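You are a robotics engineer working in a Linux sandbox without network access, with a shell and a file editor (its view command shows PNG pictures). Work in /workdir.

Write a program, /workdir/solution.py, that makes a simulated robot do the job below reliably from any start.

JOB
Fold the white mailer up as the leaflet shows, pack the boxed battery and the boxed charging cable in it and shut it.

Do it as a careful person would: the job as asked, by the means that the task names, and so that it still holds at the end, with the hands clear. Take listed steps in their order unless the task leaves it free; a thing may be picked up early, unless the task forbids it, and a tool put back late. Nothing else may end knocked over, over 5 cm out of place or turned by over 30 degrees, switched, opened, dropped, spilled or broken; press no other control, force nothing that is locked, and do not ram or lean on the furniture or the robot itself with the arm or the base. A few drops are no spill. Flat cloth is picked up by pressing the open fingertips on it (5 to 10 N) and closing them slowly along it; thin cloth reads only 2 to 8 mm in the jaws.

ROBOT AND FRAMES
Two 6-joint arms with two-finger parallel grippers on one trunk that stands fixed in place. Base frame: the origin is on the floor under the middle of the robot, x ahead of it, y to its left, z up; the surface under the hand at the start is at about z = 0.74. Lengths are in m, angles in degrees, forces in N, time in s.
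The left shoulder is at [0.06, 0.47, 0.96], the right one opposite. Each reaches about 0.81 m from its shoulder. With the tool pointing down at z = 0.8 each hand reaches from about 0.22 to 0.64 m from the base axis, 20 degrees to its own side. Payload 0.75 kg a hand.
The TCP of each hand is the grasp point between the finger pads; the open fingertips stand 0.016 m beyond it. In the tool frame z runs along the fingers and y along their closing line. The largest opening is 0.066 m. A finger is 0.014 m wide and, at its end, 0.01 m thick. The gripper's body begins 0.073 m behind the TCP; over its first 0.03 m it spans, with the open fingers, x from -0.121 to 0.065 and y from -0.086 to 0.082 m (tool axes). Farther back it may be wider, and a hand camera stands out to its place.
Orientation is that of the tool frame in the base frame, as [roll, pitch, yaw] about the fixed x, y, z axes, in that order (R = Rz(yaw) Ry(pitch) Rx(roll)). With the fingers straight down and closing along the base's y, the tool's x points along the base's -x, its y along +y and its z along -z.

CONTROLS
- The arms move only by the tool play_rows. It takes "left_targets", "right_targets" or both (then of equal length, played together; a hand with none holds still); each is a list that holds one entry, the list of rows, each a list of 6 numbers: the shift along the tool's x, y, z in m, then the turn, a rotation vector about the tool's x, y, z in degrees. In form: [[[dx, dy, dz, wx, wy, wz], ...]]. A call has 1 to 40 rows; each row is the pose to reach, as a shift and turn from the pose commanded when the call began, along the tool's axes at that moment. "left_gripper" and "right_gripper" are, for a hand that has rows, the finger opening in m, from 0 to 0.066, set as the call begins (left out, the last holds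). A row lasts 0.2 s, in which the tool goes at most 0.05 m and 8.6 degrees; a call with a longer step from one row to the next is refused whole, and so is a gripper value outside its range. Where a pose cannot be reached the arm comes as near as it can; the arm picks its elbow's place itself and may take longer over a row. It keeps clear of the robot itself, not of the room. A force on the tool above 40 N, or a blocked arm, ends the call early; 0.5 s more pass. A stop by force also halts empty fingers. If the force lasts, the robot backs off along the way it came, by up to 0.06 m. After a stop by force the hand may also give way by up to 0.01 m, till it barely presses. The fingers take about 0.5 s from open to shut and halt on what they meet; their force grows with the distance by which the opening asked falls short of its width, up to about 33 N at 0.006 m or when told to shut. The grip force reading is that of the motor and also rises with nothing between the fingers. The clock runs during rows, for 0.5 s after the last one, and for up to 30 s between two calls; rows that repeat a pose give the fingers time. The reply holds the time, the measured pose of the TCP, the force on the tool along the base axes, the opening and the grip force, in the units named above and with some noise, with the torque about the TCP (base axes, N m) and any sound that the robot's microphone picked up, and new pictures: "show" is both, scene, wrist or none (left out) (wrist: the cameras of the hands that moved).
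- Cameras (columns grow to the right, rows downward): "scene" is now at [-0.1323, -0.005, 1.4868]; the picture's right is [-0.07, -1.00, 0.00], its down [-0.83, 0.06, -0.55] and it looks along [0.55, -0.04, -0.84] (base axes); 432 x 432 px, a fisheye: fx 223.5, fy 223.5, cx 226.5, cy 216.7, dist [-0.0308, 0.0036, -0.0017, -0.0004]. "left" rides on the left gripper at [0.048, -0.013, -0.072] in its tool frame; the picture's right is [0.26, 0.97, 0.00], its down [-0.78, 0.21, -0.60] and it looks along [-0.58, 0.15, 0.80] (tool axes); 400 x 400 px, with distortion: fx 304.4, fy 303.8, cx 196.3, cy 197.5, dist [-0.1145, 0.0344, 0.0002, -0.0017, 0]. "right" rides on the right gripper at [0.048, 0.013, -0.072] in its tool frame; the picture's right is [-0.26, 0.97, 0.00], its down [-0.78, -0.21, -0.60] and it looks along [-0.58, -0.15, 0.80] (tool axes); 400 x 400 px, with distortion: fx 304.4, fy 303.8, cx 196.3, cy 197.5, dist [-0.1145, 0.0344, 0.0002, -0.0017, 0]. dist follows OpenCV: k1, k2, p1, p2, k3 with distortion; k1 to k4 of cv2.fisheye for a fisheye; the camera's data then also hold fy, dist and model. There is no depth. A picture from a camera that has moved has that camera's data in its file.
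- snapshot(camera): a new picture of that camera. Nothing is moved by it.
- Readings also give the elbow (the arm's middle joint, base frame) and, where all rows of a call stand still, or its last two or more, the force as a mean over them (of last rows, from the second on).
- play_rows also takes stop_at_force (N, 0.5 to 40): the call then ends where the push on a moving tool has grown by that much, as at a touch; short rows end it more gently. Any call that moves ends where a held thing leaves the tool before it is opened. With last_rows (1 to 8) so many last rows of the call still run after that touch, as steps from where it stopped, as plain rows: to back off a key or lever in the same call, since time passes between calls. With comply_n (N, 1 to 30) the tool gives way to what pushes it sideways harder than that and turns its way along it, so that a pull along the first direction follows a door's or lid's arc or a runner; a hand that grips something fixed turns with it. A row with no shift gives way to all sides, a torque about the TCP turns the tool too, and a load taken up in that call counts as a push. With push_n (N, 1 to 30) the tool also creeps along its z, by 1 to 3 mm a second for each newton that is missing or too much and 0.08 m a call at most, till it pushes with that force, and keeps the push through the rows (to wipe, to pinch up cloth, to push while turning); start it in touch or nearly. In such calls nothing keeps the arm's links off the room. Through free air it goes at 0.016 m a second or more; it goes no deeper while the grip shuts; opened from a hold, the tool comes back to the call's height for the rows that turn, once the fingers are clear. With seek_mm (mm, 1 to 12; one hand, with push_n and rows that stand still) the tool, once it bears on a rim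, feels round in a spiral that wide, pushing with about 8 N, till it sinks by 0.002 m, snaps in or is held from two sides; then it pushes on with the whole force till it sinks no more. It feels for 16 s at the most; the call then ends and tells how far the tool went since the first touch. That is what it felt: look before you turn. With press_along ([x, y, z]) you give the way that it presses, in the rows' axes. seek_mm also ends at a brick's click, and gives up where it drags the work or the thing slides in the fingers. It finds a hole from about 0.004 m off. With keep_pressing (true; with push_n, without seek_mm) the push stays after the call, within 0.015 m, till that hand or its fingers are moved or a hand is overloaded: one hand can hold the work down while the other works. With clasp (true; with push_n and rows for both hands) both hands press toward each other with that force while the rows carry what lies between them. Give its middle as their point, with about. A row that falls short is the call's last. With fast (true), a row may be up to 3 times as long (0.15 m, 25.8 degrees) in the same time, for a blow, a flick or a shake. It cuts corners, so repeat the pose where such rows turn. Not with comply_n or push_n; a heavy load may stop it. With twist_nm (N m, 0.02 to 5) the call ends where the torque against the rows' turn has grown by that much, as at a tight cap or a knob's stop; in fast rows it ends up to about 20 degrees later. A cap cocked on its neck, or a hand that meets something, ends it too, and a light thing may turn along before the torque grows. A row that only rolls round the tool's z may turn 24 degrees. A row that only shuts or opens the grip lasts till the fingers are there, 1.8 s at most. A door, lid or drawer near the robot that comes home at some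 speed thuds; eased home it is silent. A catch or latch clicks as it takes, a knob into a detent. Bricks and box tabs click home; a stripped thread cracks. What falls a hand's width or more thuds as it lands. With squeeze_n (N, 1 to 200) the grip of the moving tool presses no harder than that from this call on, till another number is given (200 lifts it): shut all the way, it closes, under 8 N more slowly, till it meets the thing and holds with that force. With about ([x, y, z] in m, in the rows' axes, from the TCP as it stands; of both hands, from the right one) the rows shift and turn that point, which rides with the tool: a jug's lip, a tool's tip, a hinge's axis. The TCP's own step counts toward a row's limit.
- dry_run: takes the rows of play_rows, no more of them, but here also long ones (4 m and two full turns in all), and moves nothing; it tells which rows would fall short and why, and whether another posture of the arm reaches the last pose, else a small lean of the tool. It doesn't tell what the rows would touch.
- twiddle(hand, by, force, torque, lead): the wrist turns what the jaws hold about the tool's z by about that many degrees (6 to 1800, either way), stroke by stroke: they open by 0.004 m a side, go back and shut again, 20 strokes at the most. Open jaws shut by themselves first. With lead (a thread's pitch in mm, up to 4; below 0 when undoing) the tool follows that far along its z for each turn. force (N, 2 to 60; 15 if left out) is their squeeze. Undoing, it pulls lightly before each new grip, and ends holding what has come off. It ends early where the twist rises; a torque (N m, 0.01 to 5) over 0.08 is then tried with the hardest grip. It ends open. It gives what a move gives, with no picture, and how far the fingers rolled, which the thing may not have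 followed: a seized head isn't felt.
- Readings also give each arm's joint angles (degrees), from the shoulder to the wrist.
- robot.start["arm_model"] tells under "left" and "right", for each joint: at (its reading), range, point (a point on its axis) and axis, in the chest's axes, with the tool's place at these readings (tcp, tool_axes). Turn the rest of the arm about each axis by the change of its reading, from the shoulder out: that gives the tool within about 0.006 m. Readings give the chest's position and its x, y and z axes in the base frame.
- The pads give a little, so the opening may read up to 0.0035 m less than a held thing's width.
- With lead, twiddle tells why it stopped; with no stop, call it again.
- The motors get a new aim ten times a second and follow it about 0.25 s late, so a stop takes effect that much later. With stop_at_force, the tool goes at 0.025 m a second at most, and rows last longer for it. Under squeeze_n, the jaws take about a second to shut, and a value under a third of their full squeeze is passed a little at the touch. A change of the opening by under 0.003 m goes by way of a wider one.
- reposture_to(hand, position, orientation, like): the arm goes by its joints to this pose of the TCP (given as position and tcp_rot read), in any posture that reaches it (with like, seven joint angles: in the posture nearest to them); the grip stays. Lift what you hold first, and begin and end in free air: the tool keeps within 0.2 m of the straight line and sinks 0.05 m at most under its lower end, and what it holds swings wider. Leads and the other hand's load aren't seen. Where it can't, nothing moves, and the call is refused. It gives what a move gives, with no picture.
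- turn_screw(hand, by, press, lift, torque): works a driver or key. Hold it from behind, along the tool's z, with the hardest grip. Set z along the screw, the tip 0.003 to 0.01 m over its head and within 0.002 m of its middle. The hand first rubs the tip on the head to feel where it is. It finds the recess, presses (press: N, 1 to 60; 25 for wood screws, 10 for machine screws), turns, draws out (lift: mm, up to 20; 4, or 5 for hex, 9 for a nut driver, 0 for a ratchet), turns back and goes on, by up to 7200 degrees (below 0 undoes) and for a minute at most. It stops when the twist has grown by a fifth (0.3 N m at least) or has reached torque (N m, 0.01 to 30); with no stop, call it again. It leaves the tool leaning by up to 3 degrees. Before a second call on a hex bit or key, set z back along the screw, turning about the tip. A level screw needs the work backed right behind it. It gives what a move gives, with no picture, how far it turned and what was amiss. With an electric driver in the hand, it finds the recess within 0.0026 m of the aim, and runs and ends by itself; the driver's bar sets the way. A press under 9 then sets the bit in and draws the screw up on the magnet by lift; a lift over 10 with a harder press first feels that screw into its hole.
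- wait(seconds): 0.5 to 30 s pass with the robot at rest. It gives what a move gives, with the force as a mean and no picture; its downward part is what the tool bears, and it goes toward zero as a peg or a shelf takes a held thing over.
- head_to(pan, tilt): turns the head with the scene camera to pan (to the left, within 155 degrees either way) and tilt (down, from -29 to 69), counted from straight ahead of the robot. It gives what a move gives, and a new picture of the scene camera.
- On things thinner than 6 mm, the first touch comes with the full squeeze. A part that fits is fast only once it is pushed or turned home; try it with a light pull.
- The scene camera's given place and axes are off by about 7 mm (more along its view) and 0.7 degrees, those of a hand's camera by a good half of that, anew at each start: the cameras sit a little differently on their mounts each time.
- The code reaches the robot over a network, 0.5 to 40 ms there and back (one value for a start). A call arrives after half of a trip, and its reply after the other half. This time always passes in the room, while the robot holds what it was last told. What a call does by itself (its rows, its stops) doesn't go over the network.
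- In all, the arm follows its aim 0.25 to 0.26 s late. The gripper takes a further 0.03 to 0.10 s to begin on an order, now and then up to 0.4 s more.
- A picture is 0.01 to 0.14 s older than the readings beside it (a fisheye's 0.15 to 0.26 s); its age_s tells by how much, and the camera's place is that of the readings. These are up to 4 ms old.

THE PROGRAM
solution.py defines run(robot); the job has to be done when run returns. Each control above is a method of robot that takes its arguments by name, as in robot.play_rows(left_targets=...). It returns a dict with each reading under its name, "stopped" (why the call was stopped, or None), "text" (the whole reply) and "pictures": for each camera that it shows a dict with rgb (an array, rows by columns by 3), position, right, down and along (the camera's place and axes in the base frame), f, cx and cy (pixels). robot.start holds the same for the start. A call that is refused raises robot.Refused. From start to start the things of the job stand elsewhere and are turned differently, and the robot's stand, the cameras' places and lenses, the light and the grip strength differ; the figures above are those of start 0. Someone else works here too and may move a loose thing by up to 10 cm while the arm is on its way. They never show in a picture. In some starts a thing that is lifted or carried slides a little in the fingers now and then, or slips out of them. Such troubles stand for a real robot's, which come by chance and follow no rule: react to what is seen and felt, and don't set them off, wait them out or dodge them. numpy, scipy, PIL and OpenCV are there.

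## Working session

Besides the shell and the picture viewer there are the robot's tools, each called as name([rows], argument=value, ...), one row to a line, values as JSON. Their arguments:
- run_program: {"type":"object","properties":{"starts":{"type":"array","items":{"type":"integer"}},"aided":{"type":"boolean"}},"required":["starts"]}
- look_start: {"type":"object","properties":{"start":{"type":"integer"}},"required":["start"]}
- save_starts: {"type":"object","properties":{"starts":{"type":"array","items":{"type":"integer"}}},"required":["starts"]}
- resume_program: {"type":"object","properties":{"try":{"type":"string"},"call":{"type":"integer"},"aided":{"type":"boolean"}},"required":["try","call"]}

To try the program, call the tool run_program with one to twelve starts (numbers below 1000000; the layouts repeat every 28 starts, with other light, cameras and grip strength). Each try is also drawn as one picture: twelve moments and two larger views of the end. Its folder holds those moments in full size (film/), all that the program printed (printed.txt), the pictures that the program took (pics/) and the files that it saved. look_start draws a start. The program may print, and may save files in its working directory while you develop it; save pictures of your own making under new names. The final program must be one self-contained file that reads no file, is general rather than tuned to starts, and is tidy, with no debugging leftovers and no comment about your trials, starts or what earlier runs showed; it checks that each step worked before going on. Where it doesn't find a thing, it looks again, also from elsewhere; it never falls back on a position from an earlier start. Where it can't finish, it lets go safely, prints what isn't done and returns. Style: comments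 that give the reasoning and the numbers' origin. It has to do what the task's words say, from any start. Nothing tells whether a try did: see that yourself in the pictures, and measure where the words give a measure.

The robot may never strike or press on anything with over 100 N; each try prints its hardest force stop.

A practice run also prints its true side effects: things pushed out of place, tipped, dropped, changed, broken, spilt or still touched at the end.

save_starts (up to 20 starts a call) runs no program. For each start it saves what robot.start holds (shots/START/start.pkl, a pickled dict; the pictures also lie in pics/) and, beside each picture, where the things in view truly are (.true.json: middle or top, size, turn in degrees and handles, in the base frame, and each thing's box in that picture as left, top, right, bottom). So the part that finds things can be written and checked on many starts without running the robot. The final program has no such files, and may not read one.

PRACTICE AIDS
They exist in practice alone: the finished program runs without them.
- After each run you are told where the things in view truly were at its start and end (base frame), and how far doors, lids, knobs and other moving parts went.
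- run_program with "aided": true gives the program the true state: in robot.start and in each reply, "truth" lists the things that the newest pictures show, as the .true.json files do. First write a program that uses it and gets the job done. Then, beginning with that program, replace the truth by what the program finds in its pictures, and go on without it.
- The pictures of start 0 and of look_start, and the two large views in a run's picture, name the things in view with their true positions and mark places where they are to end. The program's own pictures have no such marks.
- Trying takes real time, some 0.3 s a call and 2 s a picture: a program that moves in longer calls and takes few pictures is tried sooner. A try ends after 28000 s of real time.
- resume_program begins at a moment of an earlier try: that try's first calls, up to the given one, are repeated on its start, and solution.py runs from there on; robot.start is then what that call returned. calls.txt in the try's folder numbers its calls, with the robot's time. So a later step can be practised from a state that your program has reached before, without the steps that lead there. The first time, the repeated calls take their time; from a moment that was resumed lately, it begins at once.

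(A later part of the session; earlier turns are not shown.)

```bash
cd /workdir/m; cat fold.py
```

```text
# ---------------------------------------------------------------- laying out
def set_up(job):
    for h in HANDS:
        job.rig.reposture(h, PARK[h])
    job.rig.call('head_to', pan=0, tilt=HEAD_TILT)
    job.sight()
    for _ in range(3):
        before = job.place
        place = calibrate(job.rig, before)
        job.sight()
        if place is not None and max(abs(job.place - before)) < 2.5:
            job.scene_error, job.place = mailer_pose(place) @ inv(mailer_pose(job.place)), place
            job.home = np.array([np.clip(table_edge(job.scene()) + 125, 345, 370), 0, -90.])
            audit(job, f'set up, home {job.home} scene error {place - before}')
            return
    raise Failed('the hand cameras did not make out the flat mailer')


def dragging(job, h, goal):
    """The path of a fingertip that is pressed on the blank on its way to the goal."""
    def path(x, y, side, back):
        R = turn(Z * job.home[2]) @ tilt(h, side, back, 0)
        return [pose(apply(mailer_pose(p), [h * x, y, CARD + tip_reach(R, Z)]), R) for p in np.linspace(job.place, goal, 6)]

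    def merit(poses):
        return min(job.clearance(h, ik(h, T) - job.rig.arm[h].zero, 0) for T in poses[::5] + [shifted(poses[0], Z * 25)])
    paths = [path(*spot, *lean) for lean in ((18, 0), (26, -12), (34, -24)) for spot in ((120, 85), (120, 0), (180, 0), (75, 85))]
    return max(paths, key=lambda poses: min(merit(poses), 40) + min(joint_room(ik(h, T)) for T in poses).clip(max=9) * 10)


def square_up(job):
    for attempt in range(8):
        if all(abs(job.place - job.home) < [6, 8, 2.5]):
            return
        clear_way(job)
        start = job.place
        goal = start + (job.home - start) * (1.25 if attempt else 1)
        paths = {h: dragging(job, h, goal) for h in HANDS}
        for h in HANDS:
            job.travel(h, shifted(paths[h][0], Z * 25), 0)
        job.sight()
        if max(abs(job.place - start)) < 12:
            job.rig.move({h: [shifted(paths[h][0], Z * z) for z in (8, 3, 0)] for h in HANDS}, step=8)
            job.rig.move({h: paths[h][0] for h in HANDS}, push={h: -5 * Z for h in HANDS}, rest=2)
            job.rig.move({h: paths[h][1:] for h in HANDS}, step=5)
            job.rig.move({h: [paths[h][-1], shifted(paths[h][-1], Z * 25)] for h in HANDS}, push={h: 0 * Z for h in HANDS})
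            job.place = goal
        job.park(*HANDS)
        job.sight()
        audit(job, 'dragged')
    raise Failed('the flat mailer would not slide')


# ---------------------------------------------------------------- folding
def keyed(knots, step=9):
    """Rows at even steps of the first column, interpolated between the knots."""
    knots = np.array(knots, float)
    return [knots[0]] + [k for a, b in zip(knots, knots[1:]) for k in np.linspace(a, b, int(abs(b[0] - a[0]) / step) + 2)[1:]]


def leading(R, p, direction, opening=0):
    """Pose that puts the outer edge of the finger that leads in this direction at p."""
    return pose(p - R[:, 1] * (10 + opening / 2) * np.sign(R[:, 1] @ direction), R)


def lifting(job, h, name, across, knots, sink=0):
    """knots: angle, radius, the hand's three tilt angles"""
    _, hinge, away, _ = PANELS[name]
    return [leading(tilt(h, *lean), hinge + across * abs(np.cross(away, Z)) + radius * (away * cos(angle) + Z * sin(angle))
                    + CARD / 2 * (away * sin(angle) - Z * cos(angle)) - Z * sink, -away) for angle, radius, *lean in keyed(knots)]


def catch_edge(job, h, name, across, length, lean):
    """Puts the finger on the table before a flat panel's edge and presses it against that edge."""
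    def at(angle, radius, sink):
        return lifting(job, h, name, across, [(angle, length + radius, *lean)], sink)[0]
    job.approach(h, at(0, 8, 0), 0, Z * 15)
    job.move({h: at(0, 8, 4)}, step=5)
    sink = at(0, 8, 0)[2, 3] - job.where(h)[2, 3] + 1
    job.move({h: [at(0, 8, sink), at(0, -7, sink)]}, step=3)
    job.move({h: [at(a, -7, sink) for a in (11, 22, 33, 44)]}, step=6, rest=3)
    audit(job, f'pass1 {name} sink {sink:.1f}', h)
    job.move({h: [at(36, 8, sink), at(18, 9, sink), at(0, 7, sink - 1), at(0, -6, sink - 1)]}, step=6)
    return sink - 1


def pinching(folds, name, x, y, pitch, flip):
    """Pose of a hand that holds a panel at this point of the flat blank, its fingers lying in the panel's plane."""
    z = -np.array([np.sign(x) * cos(pitch), sin(pitch), 0])
    return frames(folds)[name] @ pose([x, y, CARD / 2], np.c_[np.cross(Z * flip, z), Z * flip, z])


def pinch(job, h, T, opening, squeeze=200):
    """Shuts the fingers on a panel and tells whether they hold it."""
    job.approach(h, T, opening, -T[:3, 2] * 45)
    job.move({h: T}, step=7)
    job.rig.grip({h: 0}, squeeze_n=squeeze)
    audit(job, f'pinch w{job.rig.width(h):.1f}', -h)
    if job.rig.width(h) < 0.4:
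        unpinch(job, h)
        return False
    return True


def unpinch(job, h):
    job.rig.grip({h: 26}, squeeze_n=200)
    job.let_go(h, -job.aim(h)[:3, 2] * 45)


def swept(name, angles):
    return [{name: a} for a in angles]


def raise_front(job):
    h, angles = LEFT, swept('front', range(1, 100, 5))
    job.look(h, angles)
    job.hold(RIGHT, 57, 44, (25, 15, 211), 56)
    for _ in range(4):
        job.look(h, angles)
        if job.folds['front'] > 72:
            job.folds['front'] = min(job.folds['front'], 86)
            return raise_back_ear(job)
        sink = catch_edge(job, h, 'front', -45, 58, (4, 24, 0))
        job.move({h: lifting(job, h, 'front', -45, [(0, 50, 4, 24, 0), (45, 50, 10, 10, 0), (75, 44, 15, -4, 3)], sink)}, step=5, rest=0)
        over = [(75, 44, 15, -4, 3), (110, 44, 22, -2, 3), (152, 46, 29, 2, 3)]
        job.move({h: lifting(job, h, 'front', -45, over)}, step=6)
        job.rig.wait(6)
        audit(job, 'front peak', h)
        job.move({h: lifting(job, h, 'front', -45, over[:0:-1] + [(62, 48, 15, -4, 3)])}, step=8)
        job.folds.update({'front': 86, ('front ear', LEFT): -9, ('front ear', RIGHT): -9})
        job.let_go(h, np.array([0, -10, 40]))
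    raise Failed('the front wall would not come up')


def raise_back_ear(job):
    h, ear = LEFT, ('back ear', LEFT)
    for _ in range(4):
        job.look(h, swept(ear, range(1, 90, 5)))
        if job.folds[ear] > 48:
            return job.let_go(RIGHT)
        sink = catch_edge(job, h, ear, 76, 48.6, (-5, -8, 95))
        job.move({h: lifting(job, h, ear, 76, [(0, 41, -5, -8, 95), (45, 41, 3, -5, 100), (75, 35, 12, -3, 105),
                                               (112, 36, 24, -1, 110)], sink)}, step=4.5)
        job.rig.wait(5)
        job.move({h: lifting(job, h, ear, 76, [(112, 36, 24, -1, 110), (40, 40, 20, -1, 110)], sink)}, step=8)
        job.folds[ear] = 62
        job.let_go(h, np.array([-20, 0, 40]))
    raise Failed('an ear of the back wall would not come up')


def raise_back(job):
    h, ear = LEFT, ('back ear', LEFT)

    def path(*knots):
        return [pinching({'back': wall, ear: angle}, ear, -88.4 - 28, 53.6 + 46, pitch, -1) for wall, angle, pitch in keyed(knots, 7)]
    over = [(70, 28, 41), (105, -40, 40), (163, -70, 29)]
    for _ in range(4):
        job.look(h, swept('back', range(1, 100, 4)))
        if job.folds['back'] > 78:
            return
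        job.hold(RIGHT, 180, 0, (24, 0, 0), WIDEST, 17)
        wall = job.folds['back']
        start = (wall, job.folds[ear], np.interp(wall, (0, 70), (23, 41)))
        if pinch(job, h, path(start)[0], 26, 15):
            job.move({h: path(start, *(knot for knot in over if knot[0] > wall))}, step=5)
            job.rig.wait(6)
            audit(job, 'back peak', RIGHT)
            job.move({h: path(*over[:0:-1], (93, 10, 41))}, step=5)
            job.folds.update({'back': 87, ear: -12, ('back ear', RIGHT): -9})
            unpinch(job, h)
        job.let_go(RIGHT)
        job.park(RIGHT)
    raise Failed('the back wall would not come up')


def hold_front(job, h):
    T = pose([h * 52, -53.6, 38], tilt(h, 30, 0, 0))
    for _ in range(3):
        if pinch(job, h, shifted(T, -Y * 46 * cos(job.folds['front'])), 30):
            job.move({h: T}, step=2)
            job.rig.steady(h)
            job.folds['front'] = 89
            return
        job.look(h)
    raise Failed('the fingers missed the front wall')


def bring_home(job):
    """Puts the mailer back in its working place if it has been moved."""
    if all(abs(job.place - job.home) < [15, 18, 7]):
        return
    if job.folds['front'] < 60:
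        return square_up(job)
    clear_way(job)
    h = LEFT if job.place[1] > job.home[1] else RIGHT
    hold_front(job, h)
    job.rig.move({h: [mailer_pose(place) @ job.aim(h) for place in np.linspace(job.place, job.home, 6)]}, step=5)
    job.place = job.home
    unpinch(job, h)
    job.park(h)


def overfold(job, h, name, path, peak, way_in, way_out):
    """Pushes a panel past its place, holds it there till the crease has set and lets it come back."""
    start = min(job.folds[name] - 18, -22)
    job.approach(h, path(start), 0, way_in)
    job.move({h: [path(a) for a, in keyed([[start], [peak]], 10)]}, step=7)
    job.rig.wait(5)
    audit(job, f'peak {name}', h, -h)
    job.move({h: [path(a) for a, in keyed([[peak], [66]], 10)]}, step=10, rest=0)
    job.move({h: shifted(job.aim(h), way_out)})
    job.folds[name] = 88


def fold_ears(job, h):
    for wall, sign, along, up, first, last, peak in (('back', 1, 35, 33, (52, -14, 155), (52, -19, 153), 160),
                                                     ('front', -1, 36, 27, (39, -1, 65), (44, -1, 66), 154)):
        ear = (wall + ' ear', h)

        def path(a):
            R = tilt(h, *np.add(first, np.subtract(last, first) * max(a, 0) / 147))
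            return pushing({wall: np.interp(a, (0, 90), (job.folds[wall], 92)), ear: a}, ear, h * (88.4 + along), sign * (53.6 + up), R)
        overfold(job, h, ear, path, peak, np.array([h * 15, 0, 20]), np.array([h * 25, 0, 25]))


def side(h, outer, top, inner):
    return {('outer', h): outer, ('top', h): top, ('inner', h): inner}


def polar(h, angle, radius, y):
    return np.array([h * (90.7 + radius * cos(angle)), y, CARD / 2 + radius * sin(angle)])


def raise_side(job, h):
    def sweep(*knots):
        return [leading(tilt(h, *lean), polar(h, a, r, -8), -h * X) for a, r, *lean in keyed(knots)[1:]]
    end = ('inner', h)
    sink = catch_edge(job, h, end, -8, 56.4, (-8, -8, 90))
    job.move({h: lifting(job, h, end, -8, [(0, 50, -8, -8, 90), (25, 50, 4, -4, 90), (45, 47, 19, 0, 90), (62, 39, 32, 0, 90)], sink)},
             step=5)
    job.move({h: sweep((23, 88, 32, 0, 90), (60, 88, 36, 0, 88), (108, 88, 44, -4, 82))}, step=8)
    job.rig.wait(4)
    audit(job, 'side peak', h)
    job.move({h: sweep((108, 88, 44, -4, 82), (54, 92, 34, 0, 88), (42, 122, 30, 0, 90))}, step=12)
    job.folds.update(side(h, 49, 6, 14))


def nudge_back(job, h):
    def path(*angles):
        return [pushing({'back': a}, ('wing', h), h * 114, 185, tilt(h, 35, 8, 175)) for a, in keyed(np.c_[list(angles)], 4)]
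    job.approach(h, path(72)[0], 0, np.array([h * 15, 5, 10]))
    job.move({h: path(72, 97)}, step=6, rest=3)
    job.move({h: path(97, 76)}, step=8)
    job.folds['back'] = 88


def roll_in(job, h):
    def lead(x, z, lean, opening=0):
        return leading(tilt(h, lean, -3, -90), np.array([h * x, -4, z]), -h * X, opening)

    def arc(opening, *knots):
        return [leading(tilt(h, lean, -3, -90), polar(h, a, r, -4), -h * X, opening) for a, r, lean in keyed(knots)]

    def astride(x, z, lean, opening=0):
        return pose([h * (x - opening / 2 * cos(lean)), -4, z + opening / 2 * sin(lean)], tilt(h, lean, -3, -90))

    def push(inward, down):
        return {h: mailer_pose(job.place)[:3, :3] @ [-h * inward, 0, -down]}
    rig, wide = job.rig, 42
    job.approach(h, lead(170, 40, 14), 0, np.array([h * 8, 0, 30]))
    job.move({h: lead(170, 40, 14)}, rest=0)
    job.move({h: arc(0, (30, 74, 14), (60, 70, 15), (94, 68, 8))}, step=6)
    job.move({h: lead(82, 66, 0)}, step=2, push=push(5, 4), rest=4)
    job.move({h: lead(79, 61, -8)}, step=2, push=push(4, 8), rest=4)
    job.move({h: lead(79, 60, -8)}, step=2, push=push(2, 10), rest=22)
    audit(job, 'stroke', h)
    job.move({h: lead(79, 61, -5)}, push=push(0, 0))
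    job.move({h: [lead(95, 75, 0), lead(120, 105, 10)]}, step=6)
    job.move({h: lead(122, 88, 19, wide)}, grip={h: wide}, step=8, rest=2)
    job.move({h: arc(wide, (66, 76, 19), (80, 69, 19), (115, 66, 19))}, step=5)
    job.move({h: [astride(91, 40, 15, wide), astride(91, 19, 3, wide)]}, step=3, push=push(2, 0))
    audit(job, 'astride', h)
    job.move({h: astride(88, 18, 0)}, step=4, push=push(0, 0))
    rig.grip({h: 0}, squeeze_n=200)
    audit(job, f'shut w{rig.width(h):.1f}', h)
    rig.grip({h: 0}, rest=6, squeeze_n=3)
    job.move({h: astride(88, 14, 0)}, push=push(0, 4), step=1, rest=3)
    rig.grip({h: 24}, squeeze_n=200)
    job.move({h: [astride(88, 20, 0), astride(88, 110, 0)]}, push=push(0, 0))
    job.folds.update(side(h, 90, 90, 90))


def fold_side(job, h):
    states = [side(h, 90, 90, 90)] + [side(h, outer, top, inner) for outer in (0, 15, 30, 40, 50, 60)
                                      for top, inner in ((0, 0), (5, 15), (5, 35), (55, 15), (55, 35), (55, 60))]
    hold_front(job, -h)
    for attempt in range(5):
        job.look(h, states)
        outer = job.folds['outer', h]
        if outer > 80:
            job.folds.update({(name, h): 90 for name in ('outer', 'top', 'inner', 'front ear', 'back ear')})
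            unpinch(job, -h)
            job.park(-h)
            job.look(h)
            return
        if outer < 30:
            fold_ears(job, h)
            raise_side(job, h)
        else:
            if job.folds['outer', -h] < 80:
                nudge_back(job, h)
            roll_in(job, h)
    raise Failed(f'the {NAME[h]} side wall would not lock')


# ---------------------------------------------------------------- shutting
def tuck_grip(job, h, lid, tuck):
    return pinching({'back': job.folds['back'], 'lid': lid, 'tuck': tuck}, 'tuck', h * 35, 215.5 + 24, 76, h)


def hold_tuck(job, h):
    for _ in range(3):
        if pinch(job, h, tuck_grip(job, h, job.folds['lid'], job.folds['tuck']), 50):
            return
        job.look(h)
    raise Failed('the fingers missed the tuck flap')


def fold_wing(job, h):
    wing = ('wing', h)

    def path(a):
        R = tilt(h, *np.add((48, 20, 178), np.array((12, -35, -7)) * max(a, 0) / 160))
        return pushing({'back': job.folds['back'], wing: a}, wing, h * (82.3 + 36), 111.6 + 60, R)
    for _ in range(4):
        job.park(h)
        job.look(-h, swept(wing, range(1, 100, 10)))
        if job.folds[wing] > 70:
            return
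        hold_tuck(job, -h)
        job.rig.steady(-h)
        overfold(job, h, wing, path, 162, np.array([h * 30, 5, 15]), np.array([h * 25, 0, 10]))
        job.folds[wing] = 94
        unpinch(job, -h)
    raise Failed(f'the {NAME[h]} wing would not stay folded')


def bend_tuck(job):
    h = RIGHT
    for _ in range(4):
        job.look(h, swept('tuck', range(1, 80, 10)))
        if job.folds['tuck'] > 35:
            return
        hold_tuck(job, h)
        start = job.folds['tuck']
        job.rig.press(h, -6 * Z)
        job.move({h: [tuck_grip(job, h, lid, tuck) for tuck, lid in keyed([(start, 0), (100, -8)], 6)]}, step=7)
        job.rig.wait(5)
        audit(job, 'tuck peak', h, -h)
        job.move({h: [tuck_grip(job, h, lid, tuck) for tuck, lid in keyed([(100, -8), (60, 0)], 6)]}, step=7, push={h: 0 * Z})
        job.folds['tuck'] = 52
        unpinch(job, h)
    raise Failed('the tuck flap would not stay bent')


def shut_lid(job):
    h, wide = RIGHT, 43

    def hand(lean):
        R = turn(X * -lean) @ tilt(h, 16, 0, 180)
        return R, R[:, 1] * np.sign(-R[1, 1]), 7 * R[:, 0] * np.sign(R[2, 0])

    def on_tuck(lid, tuck, lean):
        (R, forward, up), edge = hand(lean), 10 * (lid + tuck + lean < 90)
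        p = on_panel({'back': 86, 'lid': lid + 4, 'tuck': tuck}, 'tuck', 5, 215.5 + 30 + edge)[0]
        return pose(p - forward * (wide / 2 + edge) + up, R)

    def on_lid(lid, lean, x):
        R, forward, up = hand(lean)
        return pose(on_panel({'back': 86, 'lid': lid + 4}, 'lid', x, 215.5 - 40)[0] + forward * wide / 2 + up, R)
    knots = keyed([(0, -3, 32, -10), (20, -3, 52, -8), (55, 5, 85, 0), (83, 30, 95, 0), (107, 47, 110, 0), (131, 66, 112, -18)], 6)
    states = [{'lid': lid, 'tuck': tuck} for lid in range(1, 96, 6) for tuck in (55, 70, 85)]
    for _ in range(4):
        job.look(h, states)
        if job.folds['lid'] + job.folds['back'] > 173:
            return
        path = [on_tuck(*knot[1:]) for knot in knots]
        job.approach(h, path[0], wide, Z * 8)
        job.move({h: path}, step=5.5)
        audit(job, 'lid 66', h)
        job.move({h: [on_lid(*knot) for knot in keyed([(66, -18, 5), (76, -2, 5), (90, -2, 25)], 3)]}, step=4)
        job.rig.press(h, -5 * Z)
        job.rig.wait(8)
        audit(job, 'pressed', h)
        job.let_go(h, Z * 60)
        job.folds.update({'lid': 94, 'tuck': 86})
    raise Failed('the lid did not stay shut')
```

```bash
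cd /workdir/m; cat pack.py dev.py; cd ..; cat b.sh o.sh tmp/fake.py; ls runs | tail -20
```

```text
# ---------------------------------------------------------------- packing
TABLE_GRID = np.arange(190, 700, 3.), np.arange(-620, 620, 3.)


def grasp(h):
    return pose([0, 0, 4.5], tilt(h, 0, -12, -90))


def grasp_room(job, h, T):
    zero = job.rig.arm[h].zero
    return min(job.clearance(h, ik(h, T) - zero, WIDEST), job.clearance(h, ik(h, shifted(T, Z * 40)) - zero, WIDEST, job.cloud()))


def grasp_at(job, h, place):
    """The better of the two ways round in which the hand can take a box that lies at this place."""
    return max((mailer_pose(place + [0, 0, a]) @ grasp(h) for a in (0, 180)),
               key=lambda T: min(grasp_room(job, h, T), 20) + joint_room(ik(h, T)) / 10)


def push_out(job, item):
    """Pushes a box away from the robot's platform, beside which the hand has no room to take it."""
    h, near = item.side, apply(mailer_pose(item.place), item.corners)[:, 0].min()
    T = pose([near - 22, item.place[1], TABLE + 8], turn(Z * -90) @ tilt(h, 0, 27, 90))
    job.travel(h, shifted(T, Z * 40), 36)
    job.rig.move({h: [T, shifted(T, X * 70), shifted(T, [62, 0, 40])]}, step=8)


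def sight_item(job, item, ruled_out=()):
    for view in job.scenes():
        score, place = item.find(view, *TABLE_GRID, ruled_out)
        say('sight', item.name, round(score, 2), place)
        if score > 0.12:
            item.place = place
            return
    raise Failed(f'the {item.name} is not to be seen')


def corners_in_mailer(job, item):
    return apply(inv(mailer_pose(job.place)) @ mailer_pose(item.place), item.corners)


def lies_inside(job, item):
    return job.folds['outer', RIGHT] > 80 and item.place is not None and (abs(corners_in_mailer(job, item)[:, :2] - [0, 4]) < [80, 51]).all()


def grasp_opening(job, item, T):
    for opening in (WIDEST, item.size[0] + 7):
        cloud = job.cloud()
        if np.min(hand_distance(T, opening, cloud[cloud[:, 2] > TABLE + 5]), initial=9) > 0:
            return opening
    raise Failed(f'no room for the fingers beside the {item.name}')


def pick(job, item):
    rig, h, ruled_out = job.rig, item.side, []
    for _ in range(6):
        job.park(*HANDS)
        sight_item(job, item, ruled_out)
        if item.place[0] < 300 and grasp_room(job, h, grasp_at(job, h, item.place)) < 20:
            push_out(job, item)
            continue
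        for height in (90, 62, 62, 62):
            before = item.place
            job.travel(h, shifted(grasp_at(job, h, before), Z * height), WIDEST)
            seen = item.measure(rig.view(h), before)
            if seen is None:
                ruled_out = [] if ruled_out else [before]
                break
            item.place, rise = seen
            if lies_inside(job, item):
                return
            if height == 62 and np.hypot(*(item.place - before)[:2]) < 6 and abs(wrap(item.place[2] - before[2], 180)) < 6:
                T = min((shifted(mailer_pose(item.place + [0, 0, a]), Z * rise) @ grasp(h) for a in (0, 180)),
                        key=lambda T: gap(T, rig.tip(h))[1])
                opening = grasp_opening(job, item, T)
                rig.move({h: [shifted(T, Z * 60), T]}, step=8, grip={h: opening})
                rig.grip({h: 0}, squeeze_n=25)
                say('width', item.name, rig.width(h))
                if holds(job, item):
                    item.place, item.taken = None, T
                    rig.move({h: shifted(T, Z * (28 if opening == WIDEST else 80))}, step=8)
                    return
                release(job, item, opening)
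                break
    raise Failed(f'the {item.name} could not be picked up')


def holds(job, item):
    return -4 < job.rig.width(item.side) - item.size[0] < 2


def release(job, item, opening=WIDEST):
    job.rig.grip({item.side: opening}, squeeze_n=200)
    job.let_go(item.side, Z * 45)


def work_area(job):
    """Points that the blank passes on its way to its working place, and those of the fingers that lift the side flaps."""
    blank = np.concatenate(list(PANEL_POINTS.values()))
    fingers = [(h * x, y, 0) for h in HANDS for x in (225, 245) for y in (-25, -8, 10)]
    return np.concatenate([apply(mailer_pose(p), blank) for p in np.linspace(job.place, job.home, 5)]
                          + [apply(mailer_pose(job.home), fingers)])


def free_spot(job, item):
    xs, ys = np.arange(0, 850, 4), np.arange(-550, 550, 4)
    wood = np.uint8(card_map(job.scene(), xs, ys) < -0.3)
    own = apply(mailer_pose(item.place), item.corners[:4] * 1.35)
    cv2.fillPoly(wood, [np.int32((own[:, :2] - [xs[0], ys[0]])[:, ::-1] / 4)], 1)
    wood = cv2.morphologyEx(wood, cv2.MORPH_CLOSE, np.ones((3, 3)))
    for x, y, _ in work_area(job):
        cv2.circle(wood, (int((y - ys[0]) / 4), int((x - xs[0]) / 4)), 3, 0, -1)
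    room = 4 * cv2.distanceTransform(wood, cv2.DIST_L2, 5)
    merit = np.minimum(room, 75) - 0.1 * np.hypot(xs[:, None] - item.place[0], ys - item.place[1])
    merit[~np.outer((xs > 290) & (xs < 520), -item.side * ys > 200)] = -np.inf
    i, j = np.unravel_index(merit.argmax(), merit.shape)
    say('spot', item.name, xs[i], ys[j], room[i, j])
    return np.array([xs[i], ys[j], -90.])


def clear_way(job):
    for item in job.items:
        if item.packed:
            continue
        for _ in range(4):
            job.park(*HANDS)
            sight_item(job, item)
            local = abs(apply(inv(mailer_pose(item.place)), work_area(job))[:, :2]) - item.size[:2] / 2
            if np.hypot(*np.maximum(local, 0).T).min() > 14:
                break
            h, spot = item.side, free_spot(job, item)
            pick(job, item)
            T = grasp_at(job, h, spot)
            job.travel(h, shifted(T, Z * 28))
            job.rig.move({h: T}, step=8)
            release(job, item)
            item.place = spot
        else:
            raise Failed(f'the {item.name} stays in the way')


def put_in(job, item):
    rig, h = job.rig, item.side
    others = [corners_in_mailer(job, other) for other in job.items if other.packed]
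    x, floor = (h * 24, CARD) if others else (h * 20, CARD)
    if others and (h * others[0][:, 0]).max() > -14:
        x, floor = np.clip(others[0][:, 0].mean(), -24, 24), CARD + others[0][:, 2].max()
    T, beside = shifted(grasp(h), [x, 2.5, floor]), shifted(grasp(h), [h * 190, -18, 0])
    job.travel(h, job.world(shifted(beside, Z * 30)))
    job.move({h: [shifted(beside, Z * 82), shifted(T, [0, -6, 82 - floor])]}, step=20)
    slip = item.slip(rig.view(h), rig.tip(h) @ inv(grasp(h))) if holds(job, item) else None
    if slip is None or abs(slip[1]) > 15 or abs(slip[3]) > 20:
        job.move({h: [shifted(beside, Z * z) for z in (82, 22, 6)]}, step=15)
        return release(job, item)
    T = shifted(T, [0, -slip[1], max(0, -slip[2])])
    job.move({h: [shifted(T, Z * 60), shifted(T, Z * 8), T]}, step=7)
    rig.grip({h: item.size[0] + 7}, squeeze_n=200)
    job.move({h: shifted(T, [0, -3, 26])}, step=7)
    if not others:
        rig.grip({h: 0})
        job.move({h: [shifted(T, [-h * 46, -3, 26]), shifted(T, [-h * 46, 0, 2]), shifted(T, [-h * 8, 0, 2]),
                      shifted(T, [-h * 13, 0, 4])]}, step=6)
    job.move({h: shifted(T, [0, -10, 95])})


def pack(job, item):
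    for _ in range(6):
        seen = item.measure(job.look(item.side), job.place)
        item.place = seen and seen[0]
        if not lies_inside(job, item):
            pick(job, item)
        if lies_inside(job, item):
            item.packed = True
            audit(job, 'packed', item.side)
            return
        put_in(job, item)
    raise Failed(f'the {item.name} did not get into the mailer')


def withdraw(job):
    """Lets go of whatever the hands hold and takes them out of the way."""
    rig = job.rig
    for h in HANDS:
        try:
            rig.resync(h)
            for item in job.items:
                if item.side == h and item.place is None and item.taken is not None and holds(job, item) and rig.arm[h].opening == 0:
                    job.travel(h, shifted(item.taken, Z * 28))
                    rig.move({h: item.taken}, step=8)
                    release(job, item)
            if rig.arm[h].opening == 0 and rig.width(h) > 0.4:
                rig.grip({h: min(rig.width(h) + 20, WIDEST)}, squeeze_n=200)
            T = rig.arm[h].aim()
            if gap(T, PARK[h])[0] > 50:
                rig.move({h: shifted(T, -T[:3, 2] * 45)}, step=8)
        except Failed as trouble:
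            print(f'Letting go with the {NAME[h]} hand: {trouble}')
    for h in HANDS:
        try:
            job.park(h)
        except Failed as trouble:
            print(f'Parking the {NAME[h]} hand: {trouble}')


STEPS = [('find the mailer', set_up), ('lay it straight', square_up), ('raise the front wall', raise_front),
         ('raise the back wall', raise_back),
         ('lock the left side', lambda job: fold_side(job, LEFT)), ('lock the right side', lambda job: fold_side(job, RIGHT)),
         ('pack the battery', lambda job: pack(job, job.items[0])), ('pack the cable', lambda job: pack(job, job.items[1])),
         ('fold the right wing', lambda job: fold_wing(job, RIGHT)), ('fold the left wing', lambda job: fold_wing(job, LEFT)),
         ('bend the tuck flap', bend_tuck), ('shut the lid', shut_lid), ('take the hands away', lambda job: job.park(*HANDS))]


import pickle,traceback,time
LOG=[]; TRUTH={}; SEEN={}; LOOKS=[]; DEV=dict(adopt=False,first=0,last=99,resume=None,audit=True)
def say(*a):
    np.set_printoptions(precision=1,suppress=True,linewidth=250)
    open('out.txt','a').write(' '.join(str(x) for x in a).replace('np.float64','').replace('np.float32','').replace('array','')+'\n')
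def note_call(rig,name,r):
    rig.n=getattr(rig,'n',0)+1
    if 'truth' in r and r.get('pictures'): TRUTH['last']=parse_truth(r['truth'])
    LOG.append(dict(n=rig.n,name=name,r={k:v for k,v in r.items() if k!='pictures'},arm={h:dict(a.__dict__) for h,a in rig.arm.items()}))
    extra=[l[:110] for l in r['text'].split('\n') if l.strip() and not l.startswith(('left_','right_','time','chest','head ','taken','stops so far')) and 'joints allow' not in l]
    if extra: say('call',rig.n,extra)
def flat(o):
    if type(o).__name__ in CLS: return ('@obj',type(o).__name__,flat(o.__dict__))
    if isinstance(o,dict): return {k:flat(v) for k,v in o.items()}
    if isinstance(o,list): return [flat(v) for v in o]
    return o
CLS=('Job','Rig','Arm','View','Item')
def unflat(o):
    if isinstance(o,tuple) and len(o)==3 and isinstance(o[0],str) and o[0]=='@obj':
        x=object.__new__(globals()[o[1]]); x.__dict__.update(unflat(o[2])); return x
    if isinstance(o,dict): return {k:unflat(v) for k,v in o.items()}
    if isinstance(o,list): return [unflat(v) for v in o]
    return o
def ckpt(job,name):
    rb=job.rig.robot; job.rig.robot=None; job.rig.last={k:v for k,v in job.rig.last.items() if k!='pictures'}
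    pickle.dump(flat(job),open(f'ck_{name}.pkl','wb')); job.rig.robot=rb
    open(f'ck_{name}.txt','w').write(repr(sig(job.rig.last)))
def sig(r): return [float(r['time_s'])/100]+[float(x) for x in list(r['left_position'])+list(r['right_position'])]
def restore(robot,path):
    job=unflat(pickle.load(open('/workdir/runs/'+path,'rb'))); job.rig.robot=robot
    job.folds={**dict.fromkeys(PANELS,0),**job.folds}
    for i in job.items: i.__dict__.setdefault('packed',DEV['first']>7); i.__dict__.setdefault('taken',None)
    return job
TN={'front wall':'front','back wall':'back','lid':'lid','tuck flap':'tuck','white mailer':'floor','boxed battery':'battery','boxed charging cable':'cable'}
for _s in HANDS:
    for _a,_b in (('front ear','front ear'),('back ear','back ear'),('lid wing','wing'),('outer wall','outer'),('wall top','top'),('inner wall','inner')): TN[NAME[_s]+' '+_a]=(_b,_s)
def short(n): return n if isinstance(n,str) else NAME[n[1]][0].upper()+''.join(w[0] for w in n[0].split())
def fmt(folds): return ' '.join(f'{short(n)}={a:.0f}' for n,a in folds.items() if abs(a)>0.9 or n in SEEN)
def parse_truth(things): return {TN.get(x['name'].replace('white mailer ',''),x['name']):x for x in things}
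def true_state(job,t):
    folds={n:t[n]['now'] for n in PANELS if n in t and 'now' in t[n]}
    TRUTH.setdefault('folds',{}).update(folds); allf={**job.folds,**TRUTH['folds']}; F=frames(allf)
    known=[n for n in folds if n in ('front','back','lid','tuck') and (PANELS[n][0]=='floor' or PANELS[n][0] in folds) or n[0]=='outer']
    A=np.array([apply(F[n],PANELS[n][1]) for n in known]+([[0,0,0]] if 'floor' in t else []))
    Bw=np.array([t[n]['pivot'] for n in known]+([t['floor']['centre']] if 'floor' in t else []))*1000
    if len(A)<2: return None,folds,allf
    f=lambda x:np.r_[(apply(mailer_pose(x),A)-Bw)[:,:2].ravel(),(x[2]-t['floor']['yaw'])*2 if 'floor' in t else 0]
    p=least_squares(f,job.place).x
    if not job.bias.any() and not any(job.folds.values()): job.bias=job.place-p; say('bias',job.bias); job.bias[2]=0
    return p+job.bias,folds,allf
def gather(job,cams,t=None):
    t=dict(t or {})
    for c in cams:
        r=job.rig.robot.snapshot(camera=c); job.rig.n+=1; t.update(parse_truth(r.get('truth',[])))
    return t
def aided(job): return 'truth' in job.rig.robot.start
def audit(job,tag,*hands):
    if not aided(job): return say('A',job.rig.n,tag)
    t=gather(job,[NAME[h] for h in hands]+['scene']); p,folds,allf=true_state(job,t)
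    new={n:a for n,a in folds.items() if abs(a-SEEN.get(n,999 if abs(a)>1 else 0))>1.5}; SEEN.update(new)
    e=[(job.where(h)[:3,3]-job.aim(h)[:3,3]).round() for h in hands[:1]]
    its=[(i.name,apply(inv(mailer_pose(job.place)),np.array(t[i.name]['centre'])*1000+[*job.bias[:2],0]),round(wrap(t[i.name]['yaw']-job.place[2],180))) for i in job.items if i.name in t and tag=='packed']
    say('T',job.rig.n,tag,'off',None if p is None else p-job.place,*e,*(['tilt',t['floor']['tilt']] if t.get('floor',{}).get('tilt') else []),fmt(new),*its)
def keep(view): return dict(rgb=view.rgb.astype(np.uint8),K=view.K,dist=view.dist,fisheye=view.fisheye,camera=view.camera)
def audit_look(job,h,view,guesses,found):
    rec=dict(kind='look',n=job.rig.n,h=h,view=keep(view),place=job.place,folds=dict(job.folds),guesses=guesses,arm={k:(job.rig.tip(k),job.rig.width(k)) for k in HANDS}); LOOKS.append(rec)
    q=found and f'share {found[2].share:.2f} n {len(found[2].index)} doubt {max(found[2].doubt[:3]):.1f}'
    if not aided(job): say('L',job.rig.n,q,found and found[0]-job.place,found and fmt(found[1])); return found
    p,folds,allf=true_state(job,gather(job,['scene'],TRUTH['last'])); rec.update(tplace=p,tfolds=allf)
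    if p is None: p=job.place
    say('L',job.rig.n,q,'moved',p-job.place,'err',found and found[0]-p,found and ' '.join(f'{short(n)}={folds.get(n,np.nan):.0f}/{a:.0f}' for n,a in found[1].items() if abs(a-folds.get(n,a))>3 or n in (guesses or [{}])[0]))
    if DEV['adopt']: return p,{n:(90 if a==90 and abs(allf.get(n,0)-90)<5 else allf.get(n,a)) for n,a in {**job.folds,**(guesses or [{}])[0]}.items()},Fit(0,np.zeros(3),1,0,0,0)
    return found
def true_item(item):
    t=TRUTH.get('last',{}).get(item.name)
    return t and np.r_[np.array(t['centre'][:2])*1000,t['yaw']]+DEV['job'].bias
def audit_item(item,view,score,place,fit):
    t=true_item(item); LOOKS.append(dict(kind='item',n=DEV['job'].rig.n,name=item.name,view=keep(view),place=place,tplace=t))
    e=place+(fit.x[:3] if fit else 0)-(0 if t is None else t); e[2]=wrap(e[2],180)
    say('I',DEV['job'].rig.n,item.name,f'score {score:.2f}',fit and f'share {fit.share:.2f} n {len(fit.index)} z {fit.x[3]:.1f}','at' if t is None else 'err',e)
def audit_held(item,view,T,fit):
    job=DEV['job']; t=TRUTH.get('last',{}).get(item.name); h=item.side
    LOOKS.append(dict(kind='held',n=job.rig.n,name=item.name,view=keep(view),T=T,truth=t,bias=getattr(job,'bias',0)))
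    say('H',job.rig.n,item.name,'w',round(job.rig.width(h),1),fit and (round(fit.share,2),fit.x),t and (apply(inv(T),np.array(t['centre'])*1000+[*job.bias[:2],0])-Z*item.size[2]/2,t.get('tilt')))
def check_hands(rig,paths,grip):
    worst=999
    for i in range(0,max(map(len,paths.values()))):
        T={h:fk(h,(paths[h][min(i,len(paths[h])-1)][0] if h in paths else rig.arm[h].q)+rig.arm[h].zero) for h in HANDS}
        if gap(T[LEFT],T[RIGHT])[0]>400: continue
        w={h:(grip or {}).get(h,rig.arm[h].opening) for h in HANDS}
        worst=min(worst,*(np.min(hand_distance(T[h],w[h],np.concatenate(hand_points(T[-h],w[-h])))) for h in HANDS))
    if worst<18: say('HANDS',rig.n+1,round(worst))
def run(robot):
    t0=time.time()
    try:
        if robot.start['time_s']>1:
            import glob
            f=min(sorted(glob.glob('/workdir/runs/*/ck_*.txt'))[::-1],key=lambda f:np.abs(np.array(eval(open(f).read()))-sig(robot.start)).sum())[14:-3]
            say('resumed',f); DEV['first']=int(f.split('_')[-1][:-1]); DEV['first']-=(f<'075' and DEV['first']>3); job=restore(robot,f+'pkl'); job.rig.last=robot.start
        else: job=Job(robot); job.bias=np.zeros(3)
        DEV['job']=job
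        for k,(title,step) in enumerate(STEPS):
            if DEV['first']<=k<=DEV['last']:
                if k: ckpt(job,k)
                say('==',k,title,'call',getattr(job.rig,'n',0),'t',job.rig.last['time_s'],'real',round(time.time()-t0))
                for attempt in range(DEV.get('tries',3)):
                    try:
                        if k>1: bring_home(job)
                        step(job); break
                    except Failed as e:
                        say('TROUBLE',job.rig.n,repr(e)[:200],[f'{f.name}:{f.lineno}' for f in traceback.extract_tb(e.__traceback__)][1:]); audit(job,'trouble'); withdraw(job)
                else: raise Failed('gave up')
        audit(job,'packed'); ckpt(job,DEV['last']+1); say('== END call',job.rig.n,'t',job.rig.last['time_s'],'real',round(time.time()-t0))
    except Exception as e: say('FAIL',repr(e)[:200],[f'{f.name}:{f.lineno}' for f in traceback.extract_tb(e.__traceback__)][1:])
    finally: pickle.dump(LOG,open('log.pkl','wb')); pickle.dump(LOOKS,open('looks.pkl','wb'))
#!/bin/bash
# ./b.sh "adopt=True,first=0,last=5,resume='071_start5/ck_3.pkl'" [extra files]
cd /workdir; o="$1"; shift; cat m/geo.py m/rig.py m/eye.py m/job.py m/fold.py m/pack.py m/dev.py "$@" > solution.py; echo "DEV.update($o)" >> solution.py; python3 -m py_compile solution.py
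#!/bin/bash
# ./o.sh RUN [regex to drop] [width]
cd /workdir; for d in runs/$1*; do echo "# $d"; grep -vE "^(sight|calibrated|bias|resumed|width)${2:+|$2}" $d/out.txt | sed -E 's/ +/ /g; s/\[ /[/g; s/\. /  /g; s/ +/ /g; s/\.\]/]/g' | cut -c1-${3:-170}; done
# offline: run the steps against a robot that does exactly what is asked (finds planning errors). args: start x y yaw home_x
import sys,time,pickle,glob
exec(open('/workdir/solution.py').read())
np.set_printoptions(precision=1,suppress=True,linewidth=200)
say=lambda *a:print(*a)
audit=audit_held=lambda *a,**k:None
def fcall(self,name,**args):
    self.n=getattr(self,'n',0)+1
    return {**self.last,'stopped':None}
Rig.call=fcall; Rig.read_joints=lambda self,h:self.arm[h].q; Rig.view=lambda s,h:None; Rig.width=lambda s,h:1
holds=lambda *a:True; clear_way=lambda j:0; Job.sight=lambda s:0; Job.scenes=lambda s:[0]
def fmeasure(s,v,near):
    if near is job.place: return None if s.taken is None else (np.r_[apply(mailer_pose(near),[47 if s.side==1 else -25,2,0])[:2],near[2]],0)
    return np.array(near,float),0
Item.measure=fmeasure; Item.slip=lambda *a:np.zeros(6)
def fit_mailer(view,place,folds,guesses,reaches): return place,dict(folds),Fit(0,np.zeros(3),1,0,0,0)
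audit_look=lambda j,h,v,g,f:f
class R: start=pickle.load(open('/workdir/shots/5/start.pkl','rb'))
for place,home,its in eval(sys.argv[1]) if len(sys.argv)>1 else [((304,-8,-81),(345,0,-90),((323,-343,127),(296,302,161)))]:
    Item.find=lambda s,*a:(1,np.array(its[s.name=='cable'],float))
    job=Job(R); job.place=np.array(place,float); job.home=np.array(home,float); t=time.time()
    for h in HANDS: job.rig.arm[h].q=ik(h,PARK[h]); job.rig.arm[h].adopt(PARK[h],ik(h,PARK[h]))
    try:
        for title,step in STEPS[1:int(sys.argv[2]) if len(sys.argv)>2 else 99]: step(job)
        print(place,home,'ok',job.rig.n,round(time.time()-t,1),'s')
    except Exception as e: print(place,home,'FAIL',title,repr(e)[:200],[f'{f.name}:{f.lineno}' for f in traceback.extract_tb(e.__traceback__)][1:])
074_start0
074_start11
074_start12
074_start16
074_start2
074_start3
074_start4
074_start9
075_start0
075_start1
075_start10
075_start11
075_start12
075_start13
075_start2
075_start3
075_start4
075_start6
075_start7
075_start8
```

```bash
cd /workdir; grep -E "TROUBLE|FAIL|END" runs/075*/out.txt | cut -c1-230; ./o.sh 075_start10 "" 150 | tail -75
```

```text
runs/075_start0/out.txt:== END call 497 t 977.7 real 2276
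runs/075_start1/out.txt:TROUBLE 351 Failed('the cable is not to be seen') ['<lambda>:1531', 'pack:1494', 'pick:1381', 'sight_item:1358']
runs/075_start1/out.txt:TROUBLE 371 Failed('the cable is not to be seen') ['<lambda>:1531', 'pack:1494', 'pick:1381', 'sight_item:1358']
runs/075_start1/out.txt:TROUBLE 391 Failed('the cable is not to be seen') ['<lambda>:1531', 'pack:1494', 'pick:1381', 'sight_item:1358']
runs/075_start1/out.txt:FAIL Failed('gave up') []
runs/075_start10/out.txt:TROUBLE 348 Failed('the cable is not to be seen') ['<lambda>:1531', 'pack:1494', 'pick:1381', 'sight_item:1358']
runs/075_start10/out.txt:TROUBLE 368 Failed('the cable is not to be seen') ['<lambda>:1531', 'pack:1494', 'pick:1381', 'sight_item:1358']
runs/075_start10/out.txt:== END call 522 t 1070.6 real 2509
runs/075_start11/out.txt:TROUBLE 372 Failed('the left hand cannot reach a pose [75. 77. 12. 29. 98. 79.]') ['<lambda>:1531', 'pack:1494', 'pick:1383', 'push_out:1347', 'travel:824', 'joints:290']
runs/075_start11/out.txt:TROUBLE 388 Failed('the left hand cannot reach a pose [75. 77. 12. 29. 98. 79.]') ['<lambda>:1531', 'pack:1494', 'pick:1383', 'push_out:1347', 'travel:824', 'joints:290']
runs/075_start11/out.txt:TROUBLE 404 Failed('the left hand cannot reach a pose [75. 77. 12. 29. 98. 79.]') ['<lambda>:1531', 'pack:1494', 'pick:1383', 'push_out:1347', 'travel:824', 'joints:290']
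runs/075_start11/out.txt:FAIL Failed('gave up') []
runs/075_start12/out.txt:TROUBLE 49 Failed('the hand cameras did not make out the flat mailer') ['set_up:940']
runs/075_start12/out.txt:TROUBLE 398 Failed('the right hand cannot reach a pose [ 28.  38.  81.   0.  48. 175.]') ['<lambda>:1531', 'pack:1494', 'pick:1387', 'travel:824', 'joints:290']
runs/075_start12/out.txt:TROUBLE 411 Failed('the right hand cannot reach a pose [ 28.  38.  81.   0.  48. 175.]') ['<lambda>:1531', 'pack:1494', 'pick:1387', 'travel:824', 'joints:290']
runs/075_start12/out.txt:TROUBLE 424 Failed('the right hand cannot reach a pose [ 28.  38.  81.   0.  48. 175.]') ['<lambda>:1531', 'pack:1494', 'pick:1387', 'travel:824', 'joints:290']
runs/075_start12/out.txt:FAIL Failed('gave up') []
runs/075_start13/out.txt:TROUBLE 158 Failed('stopped in row 7 (left hand): the force on the tool passed its limit at 42 N (the readings are from after the stop); the commanded pose is now the measured one') ['<lambda>:1530', 'fold
runs/075_start13/out.txt:TROUBLE 510 Failed('the fingers missed the tuck flap') ['bend_tuck:1278', 'hold_tuck:1250']
runs/075_start13/out.txt:TROUBLE 558 Failed('the fingers missed the tuck flap') ['bend_tuck:1278', 'hold_tuck:1250']
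runs/075_start13/out.txt:TROUBLE 606 Failed('the fingers missed the tuck flap') ['bend_tuck:1278', 'hold_tuck:1250']
runs/075_start13/out.txt:FAIL Failed('gave up') []
runs/075_start2/out.txt:== END call 475 t 966.2 real 2232
runs/075_start3/out.txt:== END call 480 t 968.0 real 2249
runs/075_start4/out.txt:== END call 467 t 963.3 real 2229
runs/075_start6/out.txt:TROUBLE 49 Failed('the hand cameras did not make out the flat mailer') ['set_up:940']
runs/075_start6/out.txt:TROUBLE 103 Failed('the hand cameras did not make out the flat mailer') ['set_up:940']
runs/075_start6/out.txt:TROUBLE 158 Failed('the hand cameras did not make out the flat mailer') ['set_up:940']
runs/075_start6/out.txt:FAIL Failed('gave up') []
runs/075_start7/out.txt:TROUBLE 353 Failed('the cable is not to be seen') ['<lambda>:1531', 'pack:1494', 'pick:1381', 'sight_item:1358']
runs/075_start7/out.txt:TROUBLE 373 Failed('the cable is not to be seen') ['<lambda>:1531', 'pack:1494', 'pick:1381', 'sight_item:1358']
runs/075_start7/out.txt:TROUBLE 393 Failed('the cable is not to be seen') ['<lambda>:1531', 'pack:1494', 'pick:1381', 'sight_item:1358']
runs/075_start7/out.txt:FAIL Failed('gave up') []
runs/075_start8/out.txt:TROUBLE 37 Failed('the cable is not to be seen') ['square_up:959', 'clear_way:1455', 'pick:1381', 'sight_item:1358']
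runs/075_start8/out.txt:TROUBLE 56 Failed('the cable is not to be seen') ['square_up:959', 'clear_way:1455', 'pick:1381', 'sight_item:1358']
runs/075_start8/out.txt:TROUBLE 74 Failed('the cable is not to be seen') ['square_up:959', 'clear_way:1455', 'pick:1381', 'sight_item:1358']
runs/075_start8/out.txt:FAIL Failed('gave up') []
T 206 shut w5.6 off [1.6 1.4 -1.2] [-1 -1 0] Li=108
call 208 ['heard: click, click']
L 214 share 0.84 n 109 doubt 0.7 moved [1.1 1.6 -0.7] err [0.1 -1.8 0.5] Lo=90/90 Lt=91/90 Li=nan/90
L 221 share 0.88 n 120 doubt 0.6 moved [-0.2 1.8 -0.6] err [0.9 -1.8 0.6] 
== 5 lock the right side call 221 t 496.1 real 1269
T 227 pinch w1.3 off [-0.3 1.1 -0.6] [1 -3 -1] Lt=91
L 234 share 0.89 n 114 doubt 0.7 moved [-0.9 0.4 -1.3] err [-0.6 -0.2 0.9] Ro=0/0 Rt=nan/0 Ri=nan/0
T 241 peak ('back ear', 1) off [0.4 1.1 -0.7] [1 -1 -2] Lbe=89 Li=89 Rbe=149
T 249 peak ('front ear', 1) off [0.7 1.8 -0.6] [2 -1 -2] Rfe=151 Rbe=87
T 257 pass1 ('inner', 1) sink 0.8 off [0.4 2 -0.7] [7 1 -1] Rt=14 Ri=19
T 263 side peak off [1.6 3 0.1] [2 2 -2] Rfe=91 Ro=90 Rt=22 Ri=29
L 268 share 0.86 n 123 doubt 0.7 moved [1.3 2.6 -0.6] err [-0.6 -0.6 0.8] Ro=nan/50 Rt=9/8 Ri=14/16
T 277 stroke off [-0.6 0.1 -1 ] [-4 -5 -3] Rt=99 Ri=17
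T 284 astride off [1.3 1.3 -0.2] [0 2 3] Rt=101 Ri=33
T 288 shut w5.5 off [0 -0.5 -0.8] [2 0 2] Rt=71 Ri=109
call 290 ['heard: click, click']
L 296 share 0.87 n 96 doubt 0.7 moved [-0.6 -0.7 -1.1] err [0 0.3 0.9] Ro=90/90 Rt=90/90 Ri=nan/90
L 303 share 0.87 n 96 doubt 0.7 moved [-0 -0.3 -0.9] err [0.6 0.3 1 ] 
== 6 pack the battery call 303 t 667.6 real 1745
L 306 share 0.86 n 96 doubt 0.7 moved [-0.6 -0.3 -1 ] err [0.5 0.2 1 ] 
I 306 battery score 0.05 None err [-264.4 421.3 -86 ]
I 310 battery score 0.56 share 0.99 n 181 z -0.3 err [3.3 1.1 0.2]
I 312 battery score 0.54 share 0.90 n 157 z -0.4 err [3 0.8 0.1]
H 319 battery w 50.9 ((0.92), ([0.2, -1.7, 0.6, 0.1, -0.1, 0 ])) (([0.1, -1.4, 1.5]), 0)
L 329 share 0.87 n 95 doubt 0.7 moved [-0.5 -0.2 -1 ] err [0.1 -0.1 1 ] 
I 329 battery score 0.50 share 0.63 n 122 z -0.5 err [1.4 0.4 1.2]
T 331 packed off [-0.1 0.1 -1 ] [-0 0 -0] Rt=90 ('battery', ([45.1, 2 , 10 ]), -1) ('cable', ([-297.1, 185.5, 9 ]), -10)
== 7 pack the cable call 331 t 726.6 real 1849
L 335 share 0.91 n 105 doubt 0.7 moved [-0.3 0.2 -0.9] err [0.7 -1.4 0.7] 
I 335 cable score 0.00 None err [-118.3 -159.2 -81 ]
I 340 cable score 0.24 share 0.39 n 69 z 1.5 err [-2.7 0.4 1.5]
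TROUBLE 348 Failed('the cable is not to be seen') ['<lambda>:1531', 'pack:1494', 'pick:1381', 'sight_item:1358']
T 349 trouble off [-0.7 1.5 -0.7] 
L 356 share 0.91 n 111 doubt 0.6 moved [-0.5 1.2 -0.7] err [0.3 -1.3 0.7] 
I 356 cable score 0.00 None err [-184.6 -145.2 -81 ]
I 360 cable score 0.24 share 0.40 n 72 z 2.0 err [-2.6 0.2 1.3]
TROUBLE 368 Failed('the cable is not to be seen') ['<lambda>:1531', 'pack:1494', 'pick:1381', 'sight_item:1358']
T 369 trouble off [-0.4 1.6 -0.7] 
L 376 share 0.89 n 106 doubt 0.6 moved [-0.3 1.3 -0.7] err [0.7 -1.5 0.6] 
I 376 cable score 0.00 None err [-102.2 -151.4 9 ]
I 380 cable score 0.41 share 0.84 n 132 z 1.5 err [-3.6 -0.8 0.8]
I 382 cable score 0.26 share 0.53 n 82 z 1.1 err [-3 -0.2 1.1]
H 388 cable w 44.4 ((0.36), ([-0.4, 5.1, -3.6, 9.2, 0.2, -0.8])) (([-1.2, 2.8, 3.2]), 0)
L 395 share 0.87 n 110 doubt 0.6 moved [-0.7 1.5 -0.6] err [0.5 -1.5 0.6] 
I 395 cable score 0.00 None err [76.6 -33.4 -90 ]
I 399 cable score 0.45 share 0.74 n 107 z -0.2 err [-1.7 -2 0.1]
I 401 cable score 0.50 share 0.79 n 106 z -0.1 err [-2 -2 0.1]
H 407 cable w 44.2 ((0.6), ([-0.3, -0.3, 1.5, -0.4, 0.4, 0.1])) (([-1.7, 0.7, 2 ]), 1)
L 415 share 0.87 n 109 doubt 0.7 moved [-0.5 1.5 -0.6] err [0.6 -1.7 0.7] 
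I 415 cable score 0.44 share 0.66 n 108 z 2.3 err [-0.3 -1.9 0.4]
T 417 packed off [-0.6 1.7 -0.7] [1 -0 0] Ri=91 ('battery', ([43.4, 1.8, 10 ]), -1) ('cable', ([-27.6, 3.7, 11 ]), -1)
== 8 fold the right wing call 417 t 886.9 real 2128
L 420 share 0.88 n 109 doubt 0.6 moved [-0.6 1.7 -0.7] err [0.3 -1.9 0.6] Rw=0/0
RESYNC -1 4.51028896657537 0.6503266354751137
T 428 pinch w1.2 off [-0.8 2.3 -0.9] [1 -3 3] Rbe=89
T 437 peak ('wing', 1) off [-3.9 6.4 -1.5] [1 1 -1] lid=-1 tuck=2 Rfe=90 Rw=161
L 447 share 0.87 n 100 doubt 0.7 moved [-3.7 6.3 -1.4] err [0.9 -2 1.3] Rw=94/91
== 9 fold the left wing call 447 t 938.4 real 2232
L 452 share 0.92 n 107 doubt 0.7 moved [-1 2.1 -1.4] err [-0.5 -0.2 1.3] Lw=1/0
T 458 pinch w0.8 off [0 -0.2 -0.8] [-1 -2 1] tuck=-0 Rw=94
T 467 peak ('wing', -1) off [-0.8 -1.3 -0.6] [-1 1 -2] Lw=158
L 477 share 0.90 n 106 doubt 0.8 moved [-0.7 -1.4 -0.5] err [0.6 0.1 0.8] Lw=93/94
== 10 bend the tuck flap call 477 t 994.6 real 2349
L 480 share 0.90 n 103 doubt 0.8 moved [-0.6 -0.1 -0.8] err [0.3 -0.2 0.9] tuck=1/0
T 486 pinch w1.3 off [-0.4 0.2 -0.8] [-1 -2 0] lid=0 Lw=93
T 492 tuck peak off [3.2 0.1 -0.4] [0 1 -0] tilt 6 tuck=97
L 500 share 0.89 n 113 doubt 0.7 moved [2 -0.9 -0.7] err [0.5 0.1 1.1] tuck=56/52
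== 11 shut the lid call 500 t 1029.4 real 2423
L 503 share 0.93 n 115 doubt 0.7 moved [-0.5 -0.1 -1.1] err [0.4 0.4 1.3] lid=2/0 tuck=56/52
T 509 lid 66 off [6.6 -1.6 -2.2] [-0 -0 2] lid=71 tuck=99
T 514 pressed off [3.2 -7.9 -0.5] [-0 -1 -1] lid=95 tuck=85
L 520 share 0.93 n 100 doubt 0.7 moved [3.2 -7.8 -0.8] err [1.2 -0.3 0.9] lid=95/94 tuck=84/86
== 12 take the hands away call 520 t 1067.2 real 2504
T 522 packed off None ('battery', ([46.3, 1.5, 10 ]), 0)
== END call 522 t 1070.6 real 2509
```

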